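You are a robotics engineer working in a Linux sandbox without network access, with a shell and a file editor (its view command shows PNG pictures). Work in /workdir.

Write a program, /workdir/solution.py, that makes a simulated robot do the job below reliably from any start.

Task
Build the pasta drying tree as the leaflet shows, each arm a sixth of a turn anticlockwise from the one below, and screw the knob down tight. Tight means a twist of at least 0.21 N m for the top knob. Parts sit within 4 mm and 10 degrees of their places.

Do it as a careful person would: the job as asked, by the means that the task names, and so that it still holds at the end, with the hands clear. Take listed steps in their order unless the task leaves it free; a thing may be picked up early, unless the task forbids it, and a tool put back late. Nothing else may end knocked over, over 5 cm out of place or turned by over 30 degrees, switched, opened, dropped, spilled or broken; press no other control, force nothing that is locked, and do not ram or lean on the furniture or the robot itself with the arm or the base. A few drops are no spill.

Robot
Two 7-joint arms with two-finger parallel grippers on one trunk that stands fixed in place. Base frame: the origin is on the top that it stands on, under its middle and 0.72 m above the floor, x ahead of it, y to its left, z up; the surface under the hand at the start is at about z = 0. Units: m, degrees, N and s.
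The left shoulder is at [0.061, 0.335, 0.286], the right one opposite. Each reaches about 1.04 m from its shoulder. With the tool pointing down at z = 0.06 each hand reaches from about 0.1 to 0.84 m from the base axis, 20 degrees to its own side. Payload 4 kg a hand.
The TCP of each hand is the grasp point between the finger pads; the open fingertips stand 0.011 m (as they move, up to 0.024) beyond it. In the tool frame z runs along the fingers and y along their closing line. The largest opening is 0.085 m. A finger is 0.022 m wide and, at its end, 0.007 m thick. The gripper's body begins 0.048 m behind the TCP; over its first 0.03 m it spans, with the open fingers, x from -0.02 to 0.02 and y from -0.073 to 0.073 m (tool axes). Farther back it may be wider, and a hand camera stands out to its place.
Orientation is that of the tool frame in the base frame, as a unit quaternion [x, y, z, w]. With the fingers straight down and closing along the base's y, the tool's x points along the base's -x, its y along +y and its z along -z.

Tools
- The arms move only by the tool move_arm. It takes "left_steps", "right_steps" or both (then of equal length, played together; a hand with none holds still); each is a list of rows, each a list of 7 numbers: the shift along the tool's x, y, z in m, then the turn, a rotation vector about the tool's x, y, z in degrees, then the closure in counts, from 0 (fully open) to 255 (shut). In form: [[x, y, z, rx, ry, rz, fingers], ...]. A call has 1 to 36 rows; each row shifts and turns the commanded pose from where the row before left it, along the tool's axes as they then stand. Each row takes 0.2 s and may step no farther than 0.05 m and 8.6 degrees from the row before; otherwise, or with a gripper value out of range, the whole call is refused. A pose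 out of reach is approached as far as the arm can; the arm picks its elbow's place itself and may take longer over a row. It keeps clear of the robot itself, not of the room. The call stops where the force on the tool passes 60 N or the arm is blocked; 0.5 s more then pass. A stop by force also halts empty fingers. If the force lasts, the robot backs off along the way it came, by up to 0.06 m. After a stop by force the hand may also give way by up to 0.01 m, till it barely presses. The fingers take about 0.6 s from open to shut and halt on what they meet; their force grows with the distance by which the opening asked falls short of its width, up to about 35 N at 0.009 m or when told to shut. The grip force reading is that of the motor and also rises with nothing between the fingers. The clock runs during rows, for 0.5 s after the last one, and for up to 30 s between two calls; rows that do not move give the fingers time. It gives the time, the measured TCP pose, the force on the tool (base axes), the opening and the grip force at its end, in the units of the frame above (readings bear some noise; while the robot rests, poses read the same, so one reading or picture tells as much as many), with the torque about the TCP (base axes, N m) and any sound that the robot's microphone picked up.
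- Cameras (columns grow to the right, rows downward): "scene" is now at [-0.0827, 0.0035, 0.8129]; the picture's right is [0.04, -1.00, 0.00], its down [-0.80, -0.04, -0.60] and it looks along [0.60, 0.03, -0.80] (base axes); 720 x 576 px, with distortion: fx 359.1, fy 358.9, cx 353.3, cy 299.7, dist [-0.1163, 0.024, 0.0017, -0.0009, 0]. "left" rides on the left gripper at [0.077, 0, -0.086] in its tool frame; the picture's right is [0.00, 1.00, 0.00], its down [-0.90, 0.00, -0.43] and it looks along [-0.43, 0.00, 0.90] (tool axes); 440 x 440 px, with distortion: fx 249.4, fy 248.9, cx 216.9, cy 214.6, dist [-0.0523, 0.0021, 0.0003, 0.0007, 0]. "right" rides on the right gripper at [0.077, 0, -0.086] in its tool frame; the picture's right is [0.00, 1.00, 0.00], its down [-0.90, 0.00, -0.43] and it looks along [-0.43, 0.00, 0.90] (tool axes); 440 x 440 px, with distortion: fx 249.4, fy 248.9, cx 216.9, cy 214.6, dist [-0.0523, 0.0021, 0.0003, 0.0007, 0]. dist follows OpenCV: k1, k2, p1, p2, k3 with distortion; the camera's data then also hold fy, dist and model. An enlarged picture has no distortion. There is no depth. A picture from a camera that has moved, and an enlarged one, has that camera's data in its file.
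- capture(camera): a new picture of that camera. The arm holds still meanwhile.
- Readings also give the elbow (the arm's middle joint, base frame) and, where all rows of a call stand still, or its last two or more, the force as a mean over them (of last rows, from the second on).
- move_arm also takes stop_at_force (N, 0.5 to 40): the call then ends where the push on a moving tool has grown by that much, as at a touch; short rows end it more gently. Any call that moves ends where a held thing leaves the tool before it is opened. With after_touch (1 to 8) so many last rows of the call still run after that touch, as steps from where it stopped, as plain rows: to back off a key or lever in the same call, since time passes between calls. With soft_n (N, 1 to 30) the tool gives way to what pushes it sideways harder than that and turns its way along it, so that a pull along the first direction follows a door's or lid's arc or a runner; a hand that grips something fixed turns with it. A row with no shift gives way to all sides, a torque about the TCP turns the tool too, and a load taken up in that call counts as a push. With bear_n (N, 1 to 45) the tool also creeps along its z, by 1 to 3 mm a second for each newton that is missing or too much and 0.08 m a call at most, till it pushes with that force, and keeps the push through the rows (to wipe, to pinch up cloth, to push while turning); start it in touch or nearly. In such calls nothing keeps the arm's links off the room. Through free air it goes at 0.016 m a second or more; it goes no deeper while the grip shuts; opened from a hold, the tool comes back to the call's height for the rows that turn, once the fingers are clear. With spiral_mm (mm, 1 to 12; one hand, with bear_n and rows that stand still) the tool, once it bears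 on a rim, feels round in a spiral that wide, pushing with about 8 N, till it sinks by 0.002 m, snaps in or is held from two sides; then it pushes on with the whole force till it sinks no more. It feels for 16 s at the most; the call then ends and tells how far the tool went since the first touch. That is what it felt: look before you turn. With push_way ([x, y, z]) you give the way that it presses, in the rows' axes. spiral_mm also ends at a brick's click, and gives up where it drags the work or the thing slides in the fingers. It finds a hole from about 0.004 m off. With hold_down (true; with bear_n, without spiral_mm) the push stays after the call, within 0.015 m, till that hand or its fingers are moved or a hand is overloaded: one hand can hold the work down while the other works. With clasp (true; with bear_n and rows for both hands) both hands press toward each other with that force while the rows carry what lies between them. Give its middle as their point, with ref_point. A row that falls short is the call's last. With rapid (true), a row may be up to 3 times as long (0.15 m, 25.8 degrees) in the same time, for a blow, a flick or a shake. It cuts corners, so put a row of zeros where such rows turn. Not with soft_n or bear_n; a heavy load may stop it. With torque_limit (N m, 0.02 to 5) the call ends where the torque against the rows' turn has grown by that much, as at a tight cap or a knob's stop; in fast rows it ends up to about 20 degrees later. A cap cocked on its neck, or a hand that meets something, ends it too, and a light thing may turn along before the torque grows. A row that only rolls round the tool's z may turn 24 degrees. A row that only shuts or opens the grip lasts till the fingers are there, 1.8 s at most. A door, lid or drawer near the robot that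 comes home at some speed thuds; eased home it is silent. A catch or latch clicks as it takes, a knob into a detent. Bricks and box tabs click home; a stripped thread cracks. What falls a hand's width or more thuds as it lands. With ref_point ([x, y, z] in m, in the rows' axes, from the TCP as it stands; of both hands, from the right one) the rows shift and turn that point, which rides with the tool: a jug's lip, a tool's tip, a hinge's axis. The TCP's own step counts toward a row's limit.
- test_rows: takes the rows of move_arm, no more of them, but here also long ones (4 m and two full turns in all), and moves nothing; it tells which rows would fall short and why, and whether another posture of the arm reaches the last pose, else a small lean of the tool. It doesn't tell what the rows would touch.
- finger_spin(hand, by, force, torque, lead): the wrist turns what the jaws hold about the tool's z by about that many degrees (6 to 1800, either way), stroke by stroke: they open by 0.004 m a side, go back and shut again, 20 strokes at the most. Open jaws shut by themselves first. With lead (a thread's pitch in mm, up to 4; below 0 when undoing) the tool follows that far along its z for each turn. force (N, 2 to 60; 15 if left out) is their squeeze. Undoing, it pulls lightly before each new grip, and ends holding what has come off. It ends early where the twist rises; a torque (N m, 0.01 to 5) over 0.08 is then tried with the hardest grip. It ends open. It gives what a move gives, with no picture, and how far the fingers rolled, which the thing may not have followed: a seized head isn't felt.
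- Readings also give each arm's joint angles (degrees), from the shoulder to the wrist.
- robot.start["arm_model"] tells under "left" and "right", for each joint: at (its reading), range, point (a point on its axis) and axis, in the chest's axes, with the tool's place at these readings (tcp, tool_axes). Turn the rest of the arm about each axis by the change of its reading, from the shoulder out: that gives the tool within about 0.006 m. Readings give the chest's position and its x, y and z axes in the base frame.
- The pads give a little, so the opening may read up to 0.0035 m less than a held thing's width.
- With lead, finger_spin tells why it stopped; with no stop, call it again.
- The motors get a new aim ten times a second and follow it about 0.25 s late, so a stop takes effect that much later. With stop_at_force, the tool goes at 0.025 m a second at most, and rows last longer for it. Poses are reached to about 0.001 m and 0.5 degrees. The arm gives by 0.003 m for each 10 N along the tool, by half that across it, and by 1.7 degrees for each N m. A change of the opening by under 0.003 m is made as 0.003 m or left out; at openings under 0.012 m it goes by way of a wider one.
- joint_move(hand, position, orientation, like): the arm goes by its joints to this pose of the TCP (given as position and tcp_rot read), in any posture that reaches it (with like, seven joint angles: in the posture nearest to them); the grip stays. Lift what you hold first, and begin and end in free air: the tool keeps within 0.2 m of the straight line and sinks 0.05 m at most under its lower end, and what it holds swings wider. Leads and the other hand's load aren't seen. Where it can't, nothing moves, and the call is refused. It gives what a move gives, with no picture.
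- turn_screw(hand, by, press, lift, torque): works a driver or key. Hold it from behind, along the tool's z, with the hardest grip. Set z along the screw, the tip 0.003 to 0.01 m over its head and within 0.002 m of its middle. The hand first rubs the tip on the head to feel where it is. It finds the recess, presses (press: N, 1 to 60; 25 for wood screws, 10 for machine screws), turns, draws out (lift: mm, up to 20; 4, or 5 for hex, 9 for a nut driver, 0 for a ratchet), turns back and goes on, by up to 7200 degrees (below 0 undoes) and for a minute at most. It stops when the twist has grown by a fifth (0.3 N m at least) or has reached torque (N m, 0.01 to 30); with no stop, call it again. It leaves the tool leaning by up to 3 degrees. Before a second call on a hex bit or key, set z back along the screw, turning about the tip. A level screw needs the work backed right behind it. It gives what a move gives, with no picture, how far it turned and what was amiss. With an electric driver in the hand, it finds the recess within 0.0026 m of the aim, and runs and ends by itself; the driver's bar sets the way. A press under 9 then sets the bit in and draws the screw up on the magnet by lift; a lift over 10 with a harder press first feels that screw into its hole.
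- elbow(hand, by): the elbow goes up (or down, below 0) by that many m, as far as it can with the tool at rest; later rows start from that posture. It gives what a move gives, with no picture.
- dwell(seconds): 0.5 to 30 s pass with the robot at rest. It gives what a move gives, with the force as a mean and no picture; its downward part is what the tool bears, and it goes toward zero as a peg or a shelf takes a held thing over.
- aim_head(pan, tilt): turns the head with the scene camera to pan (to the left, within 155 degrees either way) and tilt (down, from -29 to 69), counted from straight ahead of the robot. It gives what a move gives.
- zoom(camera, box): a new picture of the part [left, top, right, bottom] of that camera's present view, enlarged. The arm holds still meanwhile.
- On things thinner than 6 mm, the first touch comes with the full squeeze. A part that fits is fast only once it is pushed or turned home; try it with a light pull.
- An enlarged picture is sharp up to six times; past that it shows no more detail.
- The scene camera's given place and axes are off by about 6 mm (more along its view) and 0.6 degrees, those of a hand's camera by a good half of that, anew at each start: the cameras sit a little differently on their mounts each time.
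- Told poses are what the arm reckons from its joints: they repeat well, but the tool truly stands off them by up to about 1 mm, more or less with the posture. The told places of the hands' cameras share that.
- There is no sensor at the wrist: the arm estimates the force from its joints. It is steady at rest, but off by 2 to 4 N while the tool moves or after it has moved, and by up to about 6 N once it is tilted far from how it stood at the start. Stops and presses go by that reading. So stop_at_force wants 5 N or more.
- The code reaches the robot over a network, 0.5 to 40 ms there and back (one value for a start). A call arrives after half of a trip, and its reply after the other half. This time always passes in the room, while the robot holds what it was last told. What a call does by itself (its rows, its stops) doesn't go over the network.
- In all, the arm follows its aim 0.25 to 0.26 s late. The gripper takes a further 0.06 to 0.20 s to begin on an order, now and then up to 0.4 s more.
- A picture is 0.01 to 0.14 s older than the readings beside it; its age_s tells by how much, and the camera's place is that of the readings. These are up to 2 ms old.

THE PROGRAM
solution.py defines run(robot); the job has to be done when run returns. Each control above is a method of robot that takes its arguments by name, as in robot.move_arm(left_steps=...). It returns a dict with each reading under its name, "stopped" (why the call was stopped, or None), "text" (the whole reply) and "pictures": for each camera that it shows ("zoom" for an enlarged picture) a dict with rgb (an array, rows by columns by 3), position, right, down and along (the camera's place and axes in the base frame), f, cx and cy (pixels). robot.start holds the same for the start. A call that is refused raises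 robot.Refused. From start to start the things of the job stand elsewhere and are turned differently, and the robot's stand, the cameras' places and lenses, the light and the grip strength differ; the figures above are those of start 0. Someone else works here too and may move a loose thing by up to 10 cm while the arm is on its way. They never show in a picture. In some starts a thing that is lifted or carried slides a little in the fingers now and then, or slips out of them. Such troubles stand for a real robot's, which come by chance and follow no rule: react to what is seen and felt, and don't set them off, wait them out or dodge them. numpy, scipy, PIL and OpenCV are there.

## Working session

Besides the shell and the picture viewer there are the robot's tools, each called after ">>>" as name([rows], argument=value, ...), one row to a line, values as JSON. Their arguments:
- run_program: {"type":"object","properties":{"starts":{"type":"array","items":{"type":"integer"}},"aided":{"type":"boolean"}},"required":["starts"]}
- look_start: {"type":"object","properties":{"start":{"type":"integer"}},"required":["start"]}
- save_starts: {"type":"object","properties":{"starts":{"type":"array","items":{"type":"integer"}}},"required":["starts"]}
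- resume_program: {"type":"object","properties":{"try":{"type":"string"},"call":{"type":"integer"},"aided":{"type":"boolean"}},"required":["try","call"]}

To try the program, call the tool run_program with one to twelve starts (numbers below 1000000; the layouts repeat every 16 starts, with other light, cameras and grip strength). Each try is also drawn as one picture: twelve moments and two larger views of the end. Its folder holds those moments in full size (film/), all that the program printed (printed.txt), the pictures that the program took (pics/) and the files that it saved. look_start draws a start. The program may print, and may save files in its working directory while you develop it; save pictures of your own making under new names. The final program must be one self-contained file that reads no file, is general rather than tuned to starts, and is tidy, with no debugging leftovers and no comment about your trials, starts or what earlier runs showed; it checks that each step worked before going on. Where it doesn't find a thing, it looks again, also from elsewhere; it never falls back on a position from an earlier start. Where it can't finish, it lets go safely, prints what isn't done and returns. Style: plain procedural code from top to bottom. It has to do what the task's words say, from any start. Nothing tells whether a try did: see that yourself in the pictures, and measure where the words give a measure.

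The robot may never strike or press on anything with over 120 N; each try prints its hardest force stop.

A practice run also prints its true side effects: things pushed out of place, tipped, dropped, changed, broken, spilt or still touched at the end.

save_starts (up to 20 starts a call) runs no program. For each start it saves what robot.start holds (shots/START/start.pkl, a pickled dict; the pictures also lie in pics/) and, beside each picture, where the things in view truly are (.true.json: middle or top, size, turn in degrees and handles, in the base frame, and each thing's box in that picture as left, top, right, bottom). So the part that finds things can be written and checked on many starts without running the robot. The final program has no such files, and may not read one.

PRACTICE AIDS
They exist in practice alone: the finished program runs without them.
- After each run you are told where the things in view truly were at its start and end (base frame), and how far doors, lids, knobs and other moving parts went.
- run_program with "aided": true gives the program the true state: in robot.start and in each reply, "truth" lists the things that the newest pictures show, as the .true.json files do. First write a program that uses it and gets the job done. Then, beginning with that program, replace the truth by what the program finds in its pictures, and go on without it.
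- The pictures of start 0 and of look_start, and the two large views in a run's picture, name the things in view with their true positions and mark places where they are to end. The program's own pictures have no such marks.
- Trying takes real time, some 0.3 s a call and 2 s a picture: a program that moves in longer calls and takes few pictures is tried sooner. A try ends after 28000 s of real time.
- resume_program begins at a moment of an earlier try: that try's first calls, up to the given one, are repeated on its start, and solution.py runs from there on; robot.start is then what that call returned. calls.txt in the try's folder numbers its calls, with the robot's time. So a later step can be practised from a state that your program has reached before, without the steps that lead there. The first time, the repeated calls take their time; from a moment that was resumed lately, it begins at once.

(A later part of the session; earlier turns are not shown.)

```bash
cd /workdir && ls && wc -l src/*.py && cat build.sh && cat src/g_job.py
```

```text
build.sh
chk.py
fake.py
grid.py
lm.py
lv.py
lv2.py
meas.py
mont.py
off.py
pics
rep.py
runs
shots
slides.py
solution.py
src
start0
tb.sh
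tmp
    90 src/a_base.py
   114 src/b_shapes.py
   141 src/c_kin.py
    60 src/d0.py
   339 src/d_plan.py
    52 src/dev.py
    45 src/dev2.py
    24 src/dev3.py
    10 src/dev4.py
    13 src/e1.py
    56 src/e2.py
    20 src/e3.py
    45 src/e4.py
    22 src/e5.py
     9 src/e6.py
    19 src/e7.py
    16 src/e8.py
    52 src/e9.py
   183 src/e_vision.py
   381 src/f_find.py
   513 src/g_job.py
   179 src/h_top.py
    53 src/k0.py
    78 src/v0.py
  2514 total
#!/bin/bash
cd /workdir; cat src/a_base.py src/b_shapes.py src/c_kin.py src/d_plan.py src/e_vision.py src/f_find.py src/g_job.py src/h_top.py "$@" > solution.py
# ---------------------------------------------------------------- gripping

ROD = turn(Y, 90)
ALL_ROUND = np.arange(0, 360, 15)
HEX_ROUND = np.arange(0, 360, 30)
ALONG_ROD = (0, 180, 10, -10, 170, 190, 20, -20, 160, 200)
BOTH_FACES = [np.eye(4), FLIP]
SIDEWAYS = (-105, -90, -75, 75, 90, 105)
ENDWAYS = (-38, 142, -25, 155)
PEG_IN_VIEW = (-78, -66, -88, -55)
CORNER = (-0.0066, 0.0036)
# A grip: its width; the sections that it may close on; its azimuths (None for any) and tilts from the
# section's axis; where the section's middle lies on the pads, across them and back from their tips.
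# A part's first grip is the one to fit it with: the camera sees part and seat together and the hand
# stays clear of the tree. The others serve to pick it up and pass it to the other hand, the handiest first.
GRIPS = {
    "foot": [(0.038, shift(z=[-0.01]), None, (0, 25, 45), 0, 0.006)],
    "column": [(0.030, shift(z=[0.058, 0.05, 0.066]), None, PEG_IN_VIEW, 0, 0.008),
               (0.030, shift(z=[0.1, 0.015, 0.06]), None, SIDEWAYS, 0, 0.008)],
    "spindle": [(0.013, shift(z=[0.062, 0.05, 0.075]), HEX_ROUND, PEG_IN_VIEW, 0, 0.008),
                (0.013, shift(z=[0.11, 0.09, 0.14, 0.152, 0.022]), None, SIDEWAYS, 0, 0.006),
                (0.013, shift(z=[0.15, 0.11, 0.03]), None, ENDWAYS, *CORNER)],
    "arm": [(0.028, BOTH_FACES, ALONG_ROD, (52,), *CORNER),
            (0.010, ROD @ shift(z=[0.1, 0.085, 0.125, 0.06]), None, SIDEWAYS, 0, 0.0048),
            (0.028, shift(z=[0.004]), ALONG_ROD, (0,), 0, 0.0022),
            (0.010, ROD @ shift(z=[0.135, 0.1, 0.05]), None, ENDWAYS, *CORNER),
            (0.010, ROD @ shift(z=[0.06, 0.045, 0.032, 0.085, 0.11, 0.135]), None, SIDEWAYS, 0, 0.003),
            (0.028, BOTH_FACES, ALONG_ROD, (35, 62, 70), *CORNER)],
    "ring": [(0.025, BOTH_FACES, None, (52,), *CORNER),
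             (0.025, [np.eye(4)], None, (0, 180, 20, -20, 160, -160, 60, -60, 120, -120), 0, 0.005),
             (0.025, shift(z=[0.004]), None, (0,), 0, 0.0022),
             (0.025, BOTH_FACES, None, (35, 62, 70), *CORNER),
             (0.025, [np.eye(4)], None, (90, -90, 75, -75, 105, -105, 40, -40, 140, -140), 0, 0.005)],
    "knob": [(0.032, shift(z=[0.013, 0.02, 0.029]), None, (0,), 0, 0.007),
             (0.032, shift(z=[0.03]), None, (90, -90, 110, -110), 0, 0.007),
             (0.025, shift(z=[0.006]), None, (90, -90, 115, -115, 135, -135, 160, -160, 180), 0, 0.007),
             (0.032, shift(z=[0.03]), None, (65, -65, 45, -45, 25, -25, 135, -135), 0, 0.007)],
}
LIFTS = (0.09, 0.025)      # how high a part is lifted at first; the second is for parts under the tree
SLACKS = (0.016, 0.009)    # how much wider than a part the fingers come up to it
BACK = shift(z=-0.08)      # from here the camera looks at a part before the hand moves in
ABOVE_KNOB = shift(z=-0.022)
FARTHEST = 0.605           # up to this far from a shoulder, a drying arm can be fitted whichever way it points


def grips(grip, part):
    """The tool poses of a grip in the part's frame, each with a cost that grows down the grip's lists."""
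    width, sections, azimuths, tilts, across, back = grip
    poses, costs = [], []
    for k, section in enumerate(sections):
        up = (part @ section)[2]
        turns = np.degrees(np.arctan2(up[1], up[0])) + ALL_ROUND if azimuths is None else np.array(azimuths)
        azimuth, rank = grid(turns, np.arange(len(tilts)))
        poses.append(section @ pointing(azimuth, np.array(tilts)[rank]) @ shift(-across, 0, back - fingertip(width)))
        costs.append(0.2 * k + 0.15 * rank)
    return np.concatenate(poses), np.concatenate(costs)


def regrip(grip, part, wanted):
    """The grip's tool pose, for the part where it is now, that is most like the pose wanted."""
    kind_of_turn = grip[2]
    poses = grips((*grip[:2], np.arange(0, 360, 1) if kind_of_turn is None else kind_of_turn, *grip[3:]), part)[0]
    tools = part @ poses
    unlike = norm((tools - wanted)[:, :3, :3], axis=(1, 2)) + 10 * norm((tools - wanted)[:, :3, 3], axis=1)
    return tools[unlike.argmin()]


def next_seat():
    """The pose in which the next part ends, but for its turn about the axis."""
    return world["built"][0]["pose"] @ shift(z=STEPS[len(world["built"]) - 1][1])


def spindle_tip():
    return world["built"][0]["pose"][2, 3] + 0.290


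def right_way_up(kind, held):
    """Rings and arms are alike on both faces; the face toward the hand is taken as their top."""
    return held @ FLIP if kind in ("ring", "arm") and held[2, 2] > 0 else held


def fitting_path(kind, held, goal):
    """The tool's poses for fitting a part: looking at the seat, over it, half way, seated, drawn back."""
    seated = goal @ inv(held)
    if kind in ("column", "spindle"):
        rise, aside = 0.03, shift(z=0.008)
    else:
        rise = spindle_tip() - goal[..., 2, 3] + (0.004 if kind == "knob" else 0.011)
        ahead = unit(seated[..., :3, 0] * [1, 1, 0])
        side = goal[..., :3, 1] if kind == "arm" else np.cross(Z, ahead)
        side = side * np.where((side * ahead).sum(-1, keepdims=True) < 0, -1, 1)
        aside = pose(place=0.008 * Z - 0.035 * ahead - (0 if kind == "knob" else 0.024) * side)
    over = shift(z=rise) @ seated
    drawn_back = seated @ (ABOVE_KNOB if kind == "knob" else shift(z=-0.07))
    return paths_of(aside @ over, over, shift(z=rise / 2) @ seated, seated, drawn_back)


def plan_fitting(hand, kind, held, things, start=None):
    """The cheapest way for a hand to fit a part held like this: cost, goal and joint angles."""
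    held = right_way_up(kind, held)
    spins = ALL_ROUND if kind in ("ring", "knob") else np.arange(0, 360, 60)
    lower_arms = [p for p in world["built"] if p["kind"] == "arm"]
    if kind == "arm" and lower_arms:
        spins = np.array([heading(lower_arms[-1]["pose"]) + 60 - heading(next_seat())])
    goals = next_seat() @ turn(Z, spins)
    q, cost = options(hand, fitting_path(kind, held, goals), WIDTH[kind] + SLACKS[1], things, 0.001, start=start)
    return cost.min(), goals[cost.argmin()], q[cost.argmin()]


def fits_from(kind, held):
    """Whether a part sits in the fingers nearly enough as the fitting grip has it."""
    T = inv(right_way_up(kind, held))
    tilt = np.degrees(np.arctan2(T[2, 0], -T[2, 2]))
    if abs(T[2, 1]) > 0.2:
        return False
    if kind in ("column", "spindle"):
        return -95 < tilt < -45 and 0.035 < T[2, 3] < 0.1
    if kind == "knob":
        return abs(tilt) < 6 and norm(held[:2, 3]) < 0.005
    return 46 < tilt < 75 and norm(held[:3, 3] - [-0.005, 0, 0.02]) < 0.009


def onward_costs(hand, kind, poses, things):
    """For tool poses in a part's frame, the cost of fitting the part with that grip."""
    known, costs = {}, []
    for T in poses:
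        held = right_way_up(kind, inv(T))
        key = tuple(np.round(inv(held)[2] if kind in ("ring", "knob") else held.ravel(), 3))
        if key not in known:
            known[key] = plan_fitting(hand, kind, held, things)[0]
        costs.append(known[key])
    return np.array(costs)


def plan_pick(part, lift, grip, slack):
    """The cheapest way to pick a part up with a grip: cost, hand, tool pose and joint angles."""
    kind, things = part["kind"], obstacles(part)
    poses, extra = grips(grip, part["pose"])
    tools = part["pose"] @ poses
    usable = (tools[:, 2, 2] < -0.3) & (abs(tools[:, 2, 1]) < 0.27)
    usable[usable] = hand_room(tools[usable], grip[0], things[:0]) > 0
    poses, tools, extra = poses[usable], tools[usable], extra[usable] + 25 * tools[usable, 2, 1] ** 2
    for T in world["misses"]:
        extra += 5 * np.exp(-norm((tools - T) * [1, 1, 1, 33], axis=(1, 2)) ** 2)
    best = (np.inf,)
    for hand in HANDS if usable.any() else ():
        q, cost = options(hand, paths_of(tools @ BACK, tools, shift(z=lift) @ tools), grip[0] + slack, things,
                          0.0005, start=joints(hand))
        cost += extra
        some = np.argsort(cost)[:min(np.isfinite(cost).sum(), 8)]
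        if grip is GRIPS[kind][0]:
            cost[some] += onward_costs(hand, kind, poses[some], things)
        elif (hand == "left") != (kind == "ring"):
            cost[some] += 3
        for i in some:
            if cost[i] < best[0]:
                best = (cost[i], hand, tools[i], q[i])
    return best


def close_on(hand, kind, part, grip, target):
    """Moves the open hand in on a part and shuts it."""
    ready, gap = tool(hand), arms[hand]["asked"]
    settle(hand, target @ shift(z=-0.025))
    glide(hand, target, stop_at_force=10)
    if apart(tool(hand), target)[0] > 0.004:
        glide(hand, ready)
        raise Setback(f"the fingers ran into something at the {kind}")
    set_fingers(hand, SHUT)
    if not max(grip[0] - 0.009, 0.005) < opening(hand) < grip[0] + 0.004:
        set_fingers(hand, max(gap, opening(hand) + 0.004))
        glide(hand, ready)
        raise Setback(f"the fingers did not close on the {kind}")
    arms[hand]["load"] = dict(kind=kind, held=inv(tool(hand)) @ part, gap=opening(hand))


def let_go(hand, slack=SLACKS[0], back=0.07):
    set_fingers(hand, max(opening(hand), arms[hand]["load"]["gap"]) + slack)
    arms[hand]["load"] = None
    glide(hand, tool(hand) @ shift(z=-back), step=0.02)


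def holds(hand):
    return opening(hand) > max(arms[hand]["load"]["gap"] - 0.005, 0.004)


def check_load(hand, view=None):
    """Measures how the part sits in the fingers; gives the score of that."""
    load = arms[hand]["load"]
    kind, expected = load["kind"], tool(hand) @ load["held"]
    if opening(hand) < 0.004:
        raise Setback(f"the {kind} has slipped out of the fingers")
    pads = tool(hand) @ shift(z=0.018)
    view = view or close_up(hand, (pads[:3, 3] + expected[:3, 3]) / 2, 0.05)
    spins = (0, -12, 12, 25) if kind in ("column", "spindle") else (0,)
    found, score = search(view, SHAPES[kind], expected @ turn(Z, spins), 0.005, FREE)
    if score < 0.55:
        swung = pads @ turn(Y, np.arange(-42, 43, 6)) @ inv(pads) @ expected
        found, score = max((found, score), search(view, SHAPES[kind], swung, 0.02, FREE), key=lambda f: f[1])
    if score > 0.35:
        load["held"] = inv(tool(hand)) @ found
    return score


def look_again(hand, part, target):
    """Measures anew, from close by, how a part lies that a hand is about to pick up."""
    kind, T = part["kind"], part["pose"]
    middle = T @ MIDDLES[kind]
    if kind in LONG:
        view = close_up(hand, (middle[:3, 3] + target[:3, 3]) / 2, 0.09)
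        candidates = [(kind, middle @ turn(X, [0, -20, 20]) @ inv(MIDDLES[kind]))]
    else:
        view = close_up(hand, middle[:3, 3], 0.045)
        candidates = [(kind, T[None])] + resting_at(shift(*middle[:2, 3]), [kind])
    score, _, T = identify(view, candidates, 0.012)
    if score < min(0.42, 0.75 * part["score"]):
        raise Setback(f"the {kind} is not where it was")
    part["pose"] = T


def pick(kind):
    """Picks up a part of this kind, if it can with the grip that fits it; tells by which hand."""
    parts = sorted((p for p in world["loose"] if p["kind"] == kind),
                   key=lambda p: (misses(p), p["score"] < SURE[kind], norm(p["pose"][:2, 3] - next_seat()[:2, 3])))
    choices = itertools.product(parts, LIFTS, GRIPS[kind], SLACKS)
    plans = ((choice, plan_pick(*choice)) for choice in choices)
    choice, plan = next(((c, p) for c, p in plans if p[0] < 25), (None, None))
    if not plan:
        for part in parts:
            doubt(part["pose"][:3, 3])
        raise Setback(f"no {kind} is within reach" if parts else f"no {kind} is to be found")
    (part, lift, grip, slack), (_, hand, planned, q) = choice, plan
    set_fingers(hand, grip[0] + slack)
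    before = part["pose"]
    try:
        travel(hand, planned @ BACK, q)
        look_again(hand, part, planned)
        target = regrip(grip, part["pose"], pose(place=(part["pose"] - before)[:3, 3]) @ planned)
        if hand_room(target[None], opening(hand), obstacles(part))[0] > -0.0015 and apart(target, planned)[1] < 20:
            close_on(hand, kind, part["pose"], grip, target)
            world["loose"] = [p for p in world["loose"] if p is not part]
            settle(hand, shift(z=lift) @ tool(hand))
            get_clear(hand, 0.03)
    except Setback:
        world["misses"].append(planned)
        doubt(planned[:3, 3])
        raise
    if not arms[hand]["load"]:
        raise Setback(f"the {kind} lies otherwise than it seemed")
    if grip is GRIPS[kind][0]:
        check_load(hand)
    return hand


def put_down(hand):
    """Lays what a hand holds on a free spot of the table, turned so that it lies as low as it can."""
    kind, held, body = arms[hand]["load"]["kind"], arms[hand]["load"]["held"], load_of(hand)
    x, y, azimuth, tilt = grid(np.arange(-0.15, 0.11, 0.05), np.arange(-0.5, 0.51, 0.05), np.arange(0, 360, 45),
                               np.arange(-60, 61, 4))
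    tools = pose(place=world["middle"] + np.column_stack([x, y, 0 * x])) @ pointing(azimuth, tilt)
    tools = tools[norm(tools[:, :2, 3] - tool(hand)[:2, 3], axis=1) < 0.35]
    points = carry(tools, body[:, :3])
    under = support(points, -0.015)
    gaps = (points[..., 2] - body[:, 3] - under).min(1)
    costs = 500 * ((points[..., 2] - under).mean(1) - gaps) + 1000 * np.ptp(under, axis=1)
    tools, things = shift(z=-gaps) @ tools, np.vstack([obstacles(), body_of(OTHER[hand])])
    for some in np.array_split(np.argsort(costs)[:4000], 40):
        free = hand_room(shift(z=0.03) @ tools[some], opening(hand), things + [0, 0, 0.03, 0], body) > 0.025
        paths = paths_of(shift(z=0.08) @ tools[some], shift(z=0.003) @ tools[some], tools[some] @ BACK)[free]
        if not free.any():
            continue
        q, cost = options(hand, paths, opening(hand) + SLACKS[0], things, 0.0, start=joints(hand))
        if np.isfinite(cost.min()):
            path = paths[cost.argmin()]
            travel(hand, path[0], q[cost.argmin()])
            glide(hand, shift(z=-0.006) @ path[1], step=0.01, stop_at_force=7)
            let_go(hand)
            doubt(path[1, :3, 3])
            return
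    raise Setback(f"there is no free spot for the {kind}")


def shell_of(hand, slack=0.0):
    """A hand as it stands now, as close-set balls."""
    shell = hand_balls(opening(hand) + slack, 0.004)
    return balls(carry(tool(hand), shell[:, :3]), shell[:, 3])


def plan_meeting(giver, grip):
    """Where the other hand can take the giver's part: cost, both tool poses and both sets of joint angles."""
    taker, load = OTHER[giver], arms[giver]["load"]
    kind, holding = load["kind"], inv(load["held"])
    part = tool(giver) @ load["held"]
    poses, extra = grips(grip, part)
    room = hand_room(shift(z=1) @ part @ poses, grip[0] + SLACKS[1], shell_of(giver, SLACKS[1]) + [0, 0, 1, 0])
    poses, extra = poses[room > 0.003], (extra + 100 * np.maximum(0.02 - room, 0))[room > 0.003]
    if grip is GRIPS[kind][0]:
        extra += onward_costs(taker, kind, poses, obstacles())
    poses, extra = poses[np.isfinite(extra)], extra[np.isfinite(extra)]
    if not len(poses):
        return (np.inf,)
    count = 6000
    which = dice.integers(len(poses), size=count)
    places = world["middle"] * [1, 1, 0] + dice.uniform([-0.2, -0.4, 0.08], [0.12, 0.4, 0.35], (count, 3))
    parts = pose(Rotation.from_quat(dice.normal(size=(count, 4))).as_matrix(), places)
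    gives, takes = parts @ holding, parts @ poses[which]
    paths = {giver: paths_of(gives, gives @ BACK), taker: paths_of(takes @ BACK, takes)}
    cramped = np.maximum(0.2 - cdist(places[:, :2], world["fixed"][:, :2]).min(1), 0)
    cost = extra[which] + exposure(places) + 30 * cramped + 1.5 * (gives[:, 2, 2] + takes[:, 2, 2])
    some = np.flatnonzero((gives[:, 2, 2] < 0.3) & (takes[:, 2, 2] < 0.3))
    for hand in HANDS:
        q, awkward = postures(hand, paths[hand][some])
        cost[some] += (awkward + abs(q[:, :, 0] - joints(hand)).max(-1) / 70).min(1)
        some = some[np.isfinite(cost[some])]
    things = obstacles()
    for i in some[np.argsort(cost[some])][:200]:
        give, clear = options(giver, paths[giver][[i]], opening(giver), things, 0.04, load_of(giver), joints(giver))
        if np.isfinite(clear[0]):
            links = balls(link_points(forward(giver, give[0, 0])[1]), LINK_RADII)
            take, clear = options(taker, paths[taker][[i]], grip[0], np.vstack([things, links]), 0.04, None, joints(taker))
            if np.isfinite(clear[0]):
                return cost[i], gives[i], takes[i], give[0], take[0]
    return (np.inf,)


def hand_over(giver):
    """Passes a part to the other hand, if it can into the grip that fits it; tells that hand."""
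    taker, kind = OTHER[giver], arms[giver]["load"]["kind"]
    for grip in GRIPS[kind]:
        plan = plan_meeting(giver, grip)
        if np.isfinite(plan[0]):
            break
    else:
        raise Setback(f"the hands can't meet to pass the {kind}")
    _, gives, takes, giver_joints, taker_joints = plan
    wanted = inv(gives) @ takes
    travel(giver, gives, giver_joints)
    set_fingers(taker, grip[0] + SLACKS[0])
    travel(taker, tool(giver) @ wanted @ BACK, taker_joints, meeting=True)
    target, reach = tool(giver) @ wanted, 0.09 if kind in LONG else 0.045
    if check_load(giver, close_up(taker, (2 * target[:3, 3] + tool(giver)[:3, 3]) / 3, reach)) < 0.35:
        raise Setback(f"the {kind} can't be made out in the other hand")
    part = tool(giver) @ arms[giver]["load"]["held"]
    found = regrip(grip, part, target)
    distance, angle = apart(found, target)
    if distance > 0.025 or angle > 20 or hand_room(found[None], opening(taker), shell_of(giver))[0] < 0:
        raise Setback(f"the {kind} has shifted in the fingers")
    close_on(taker, kind, part, grip, found)
    let_go(giver)
    check_load(taker)
    return taker


# ---------------------------------------------------------------- fitting

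def move_tree(change):
    for part in world["built"]:
        part["pose"] = change @ part["pose"]


def remoteness(places):
    """How far places are from the nearer shoulder."""
    return cdist(places[:, :2], [arm["points"][1, :2] for arm in arms.values()]).min(1)


def draw_foot_in():
    """Slides the foot a little toward the robot, by the shortest free way that brings the whole tree within reach."""
    foot, grip = world["built"][0], GRIPS["foot"][0]
    way, length = grid(np.arange(90, 271, 10), np.arange(0.02, 0.121, 0.01))
    moves = turn(Z, way)[:, :3, 0] * length[:, None]
    rim = carry(foot["pose"], hoop(0.08, -0.04, 0, 48)[:, :3])
    swept, things = np.concatenate([rim + share * moves[:, None] for share in (0.5, 1)], 1), obstacles(foot)
    blocked = [(support(points) == MAT_TOP).any() or (cdist(points, things[:, :3]) < things[:, 3]).any() for points in swept]
    cost = length + 10 * np.maximum(remoteness(foot["pose"][:3, 3] + moves) - FARTHEST + 0.015, 0) + 10 * np.array(blocked)
    if cost.min() > 1:
        raise Setback("the foot is too far off and hemmed in")
    poses, extra = grips(grip, foot["pose"])
    tools, move = foot["pose"] @ poses, pose(place=moves[cost.argmin()])
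    paths = paths_of(tools @ BACK, tools, move @ tools, move @ tools @ BACK)
    hand, path = send_a_hand(paths, grip[0] + 0.025, things, 0.001, extra)
    close_on(hand, "foot", foot["pose"], grip, path[1])
    glide(hand, path[2], step=0.01)
    move_tree(shift(*(tool(hand) - path[1])[:2, 3]))
    let_go(hand)


def sight_seat(hand, kind, goal):
    """Sees the held part and its seat in one picture; gives the goal as corrected by it, and the pose to aim at."""
    below, held = world["built"][-1], tool(hand) @ arms[hand]["load"]["held"]
    if kind in ("column", "spindle"):
        view = close_up(hand, held[:3, 3] - 0.012 * Z, 0.042)
        seen, score = search(view, SHAPES[below["kind"]], below["pose"][None], 0.01, (0.003, 0.0015, 0.7, 4))
        mouth = carry(seen, np.array([[0, 0, 0.115 * (kind == "spindle")]]))[0]
    else:
        spindle = world["built"][2]["pose"]
        view = close_up(hand, (held[:3, 3] + carry(spindle, 0.165 * Z[None])[0]) / 2, 0.045)
        seen, score = search(view, SHAPES["tip"], spindle[None], 0.012, (0.004, 0.0007, 0.5, 3))
        mouth = carry(seen, 0.17 * Z[None])[0]
    if score < 0.35:
        world["tree in doubt"] = True
        raise Setback(f"the seat of the {kind} can't be made out")
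    if check_load(hand, view) < 0.35 or not fits_from(kind, arms[hand]["load"]["held"]):
        raise Setback(f"the {kind} has shifted in the fingers")
    spin = wrap(heading(seen) - heading(goal), 60) * (kind not in ("ring", "knob"))
    found = upright([*mouth[:2], goal[2, 3]], heading(goal) + spin * (kind == "column"))
    move_tree(found @ inv(goal))
    return found, found @ turn(Z, spin / 2 * (kind != "column"))


def lower(hand, aim):
    """Lowers the held part to its seat; tells how high over the seat it came to rest."""
    held = arms[hand]["load"]["held"]
    for height in (max((tool(hand) @ held)[2, 3] - aim[2, 3] - 0.03, 0), -0.002):
        if not holds(hand) or glide(hand, shift(z=height) @ aim @ inv(held), step=0.005, stop_at_force=9):
            break
    return (tool(hand) @ held)[2, 3] - aim[2, 3]


def darker_than_below(view, T):
    """Whether the wall of a ring at T is darker than that of the hub under it, which has much the same outline."""
    eye = (inv(T) @ view["pose"])[:3, 3]
    angle, height = grid(np.degrees(np.arctan2(eye[1], eye[0])) + np.arange(-40, 41, 10), [-0.003, 0, 0.003])
    walls = [(T @ turn(Z, angle) @ shift(radius, 0, height + z))[:, :3, 3] for radius, z in ((0.0125, 0), (0.014, -0.014))]
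    ring, hub = (np.median(sample(view["smooth"], project(view, wall)[None])[..., 1]) for wall in walls)
    return ring < 0.72 * hub


def look_on_tree(hand, kind, aim, heights):
    """Looks for a part on the tree, at these heights over its seat; gives its pose or None."""
    view = close_up(hand, aim[:3, 3] + np.mean(heights) * Z, 0.04 + np.ptp(heights) / 2)
    outer = [s for s in SHAPES[kind] if not s["hole"] and "peg" not in s]
    fits = [search(v, outer, shift(z=heights) @ aim, radius, (0.002, 0.003, 5, 8))
            for v in (view, halved(view)) for radius in (0.002, 0.007)]
    for found, score in sorted(fits, key=lambda f: -f[1]):
        near = norm(found[:2, 3] - aim[:2, 3]) < 0.01
        if near and score > 0.5 and (kind != "ring" or found[2, 3] > aim[2, 3] + 0.006 or darker_than_below(view, found)):
            return found
    return None


def confirm_last():
    """Looks at the tree from both sides for the part fitted last; takes it off the list if it is not there."""
    kind, seat = world["built"][-1]["kind"], world["built"][-1]["pose"]
    for side in (1, -1):
        try:
            hand = hover(seat[:3, 3], 0.12, (50, 35, 65), side * np.arange(30, 151, 30))
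        except Setback:
            continue
        found = look_on_tree(hand, kind, seat, np.array([0, 0.003, 0.006]))
        if found is not None and found[2, 3] - seat[2, 3] < 0.008:
            return
    world["built"].pop()
    doubt(seat[:3, 3])
    raise Setback(f"the {kind} is not on its seat")


def fit_part(hand, goal, q):
    """Puts the held part on its seat and lets go of it, but for the knob; gives its pose and whether it is seen there."""
    load = arms[hand]["load"]
    kind = load["kind"]
    load["held"] = right_way_up(kind, load["held"])
    travel(hand, fitting_path(kind, load["held"], goal)[0, 0], q)
    goal, aim = sight_seat(hand, kind, goal)
    _, over, _, seated, drawn_back = fitting_path(kind, load["held"], aim)[0]
    rise = over[2, 3] - seated[2, 3]
    try:
        settle(hand, over)
    except Setback:
        if holds(hand):
            raise
    for _ in range(3):
        rest = lower(hand, aim)
        if holds(hand) and rest > max(rise - 0.027, 0.008):
            glide(hand, over, step=0.01)
            raise Setback(f"the {kind} does not go on")
        if holds(hand) and kind == "knob":
            return goal, True
        let_go(hand, SLACKS[1], norm(drawn_back[:3, 3] - seated[:3, 3]))
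        found = look_on_tree(hand, kind, aim, np.arange(max(rest, 0), max(rest - 0.04, -0.001), -0.006))
        if found is None:
            glide(hand, drawn_back)
            found = look_on_tree(hand, kind, aim, np.arange(0, np.clip(rest, 0.001, 0.05), 0.006))
        if found is None:
            break
        if found[2, 3] - goal[2, 3] < 0.006 and kind != "knob":
            return goal, True
        target = regrip(GRIPS[kind][0], found, shift(z=found[2, 3] - goal[2, 3]) @ seated)
        glide(hand, target @ inv(seated) @ drawn_back)
        close_on(hand, kind, found, GRIPS[kind][0], target)
    if arms[hand]["load"]:
        glide(hand, over, step=0.01)
        raise Setback(f"the {kind} does not go down to its seat")
    return goal, False


def add_next_part():
    """Gets the next part into the grip that fits it, and fits it."""
    kind = STEPS[len(world["built"]) - 1][0]
    if remoteness(next_seat()[None, :3, 3])[0] > FARTHEST and world["setbacks"] < 6:
        draw_foot_in()
    hand = next((h for h in HANDS if arms[h]["load"]), None) or pick(kind)
    for _ in range(4):
        held = arms[hand]["load"]["held"]
        if fits_from(kind, held):
            cost, goal, q = plan_fitting(hand, kind, held, obstacles(), joints(hand))
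            if np.isfinite(cost):
                goal, seen = fit_part(hand, goal, q)
                world["built"].append(dict(kind=kind, pose=goal))
                return None if seen else confirm_last()
        hand = hand_over(hand)
    raise Setback(f"neither hand can fit the {kind}")
```

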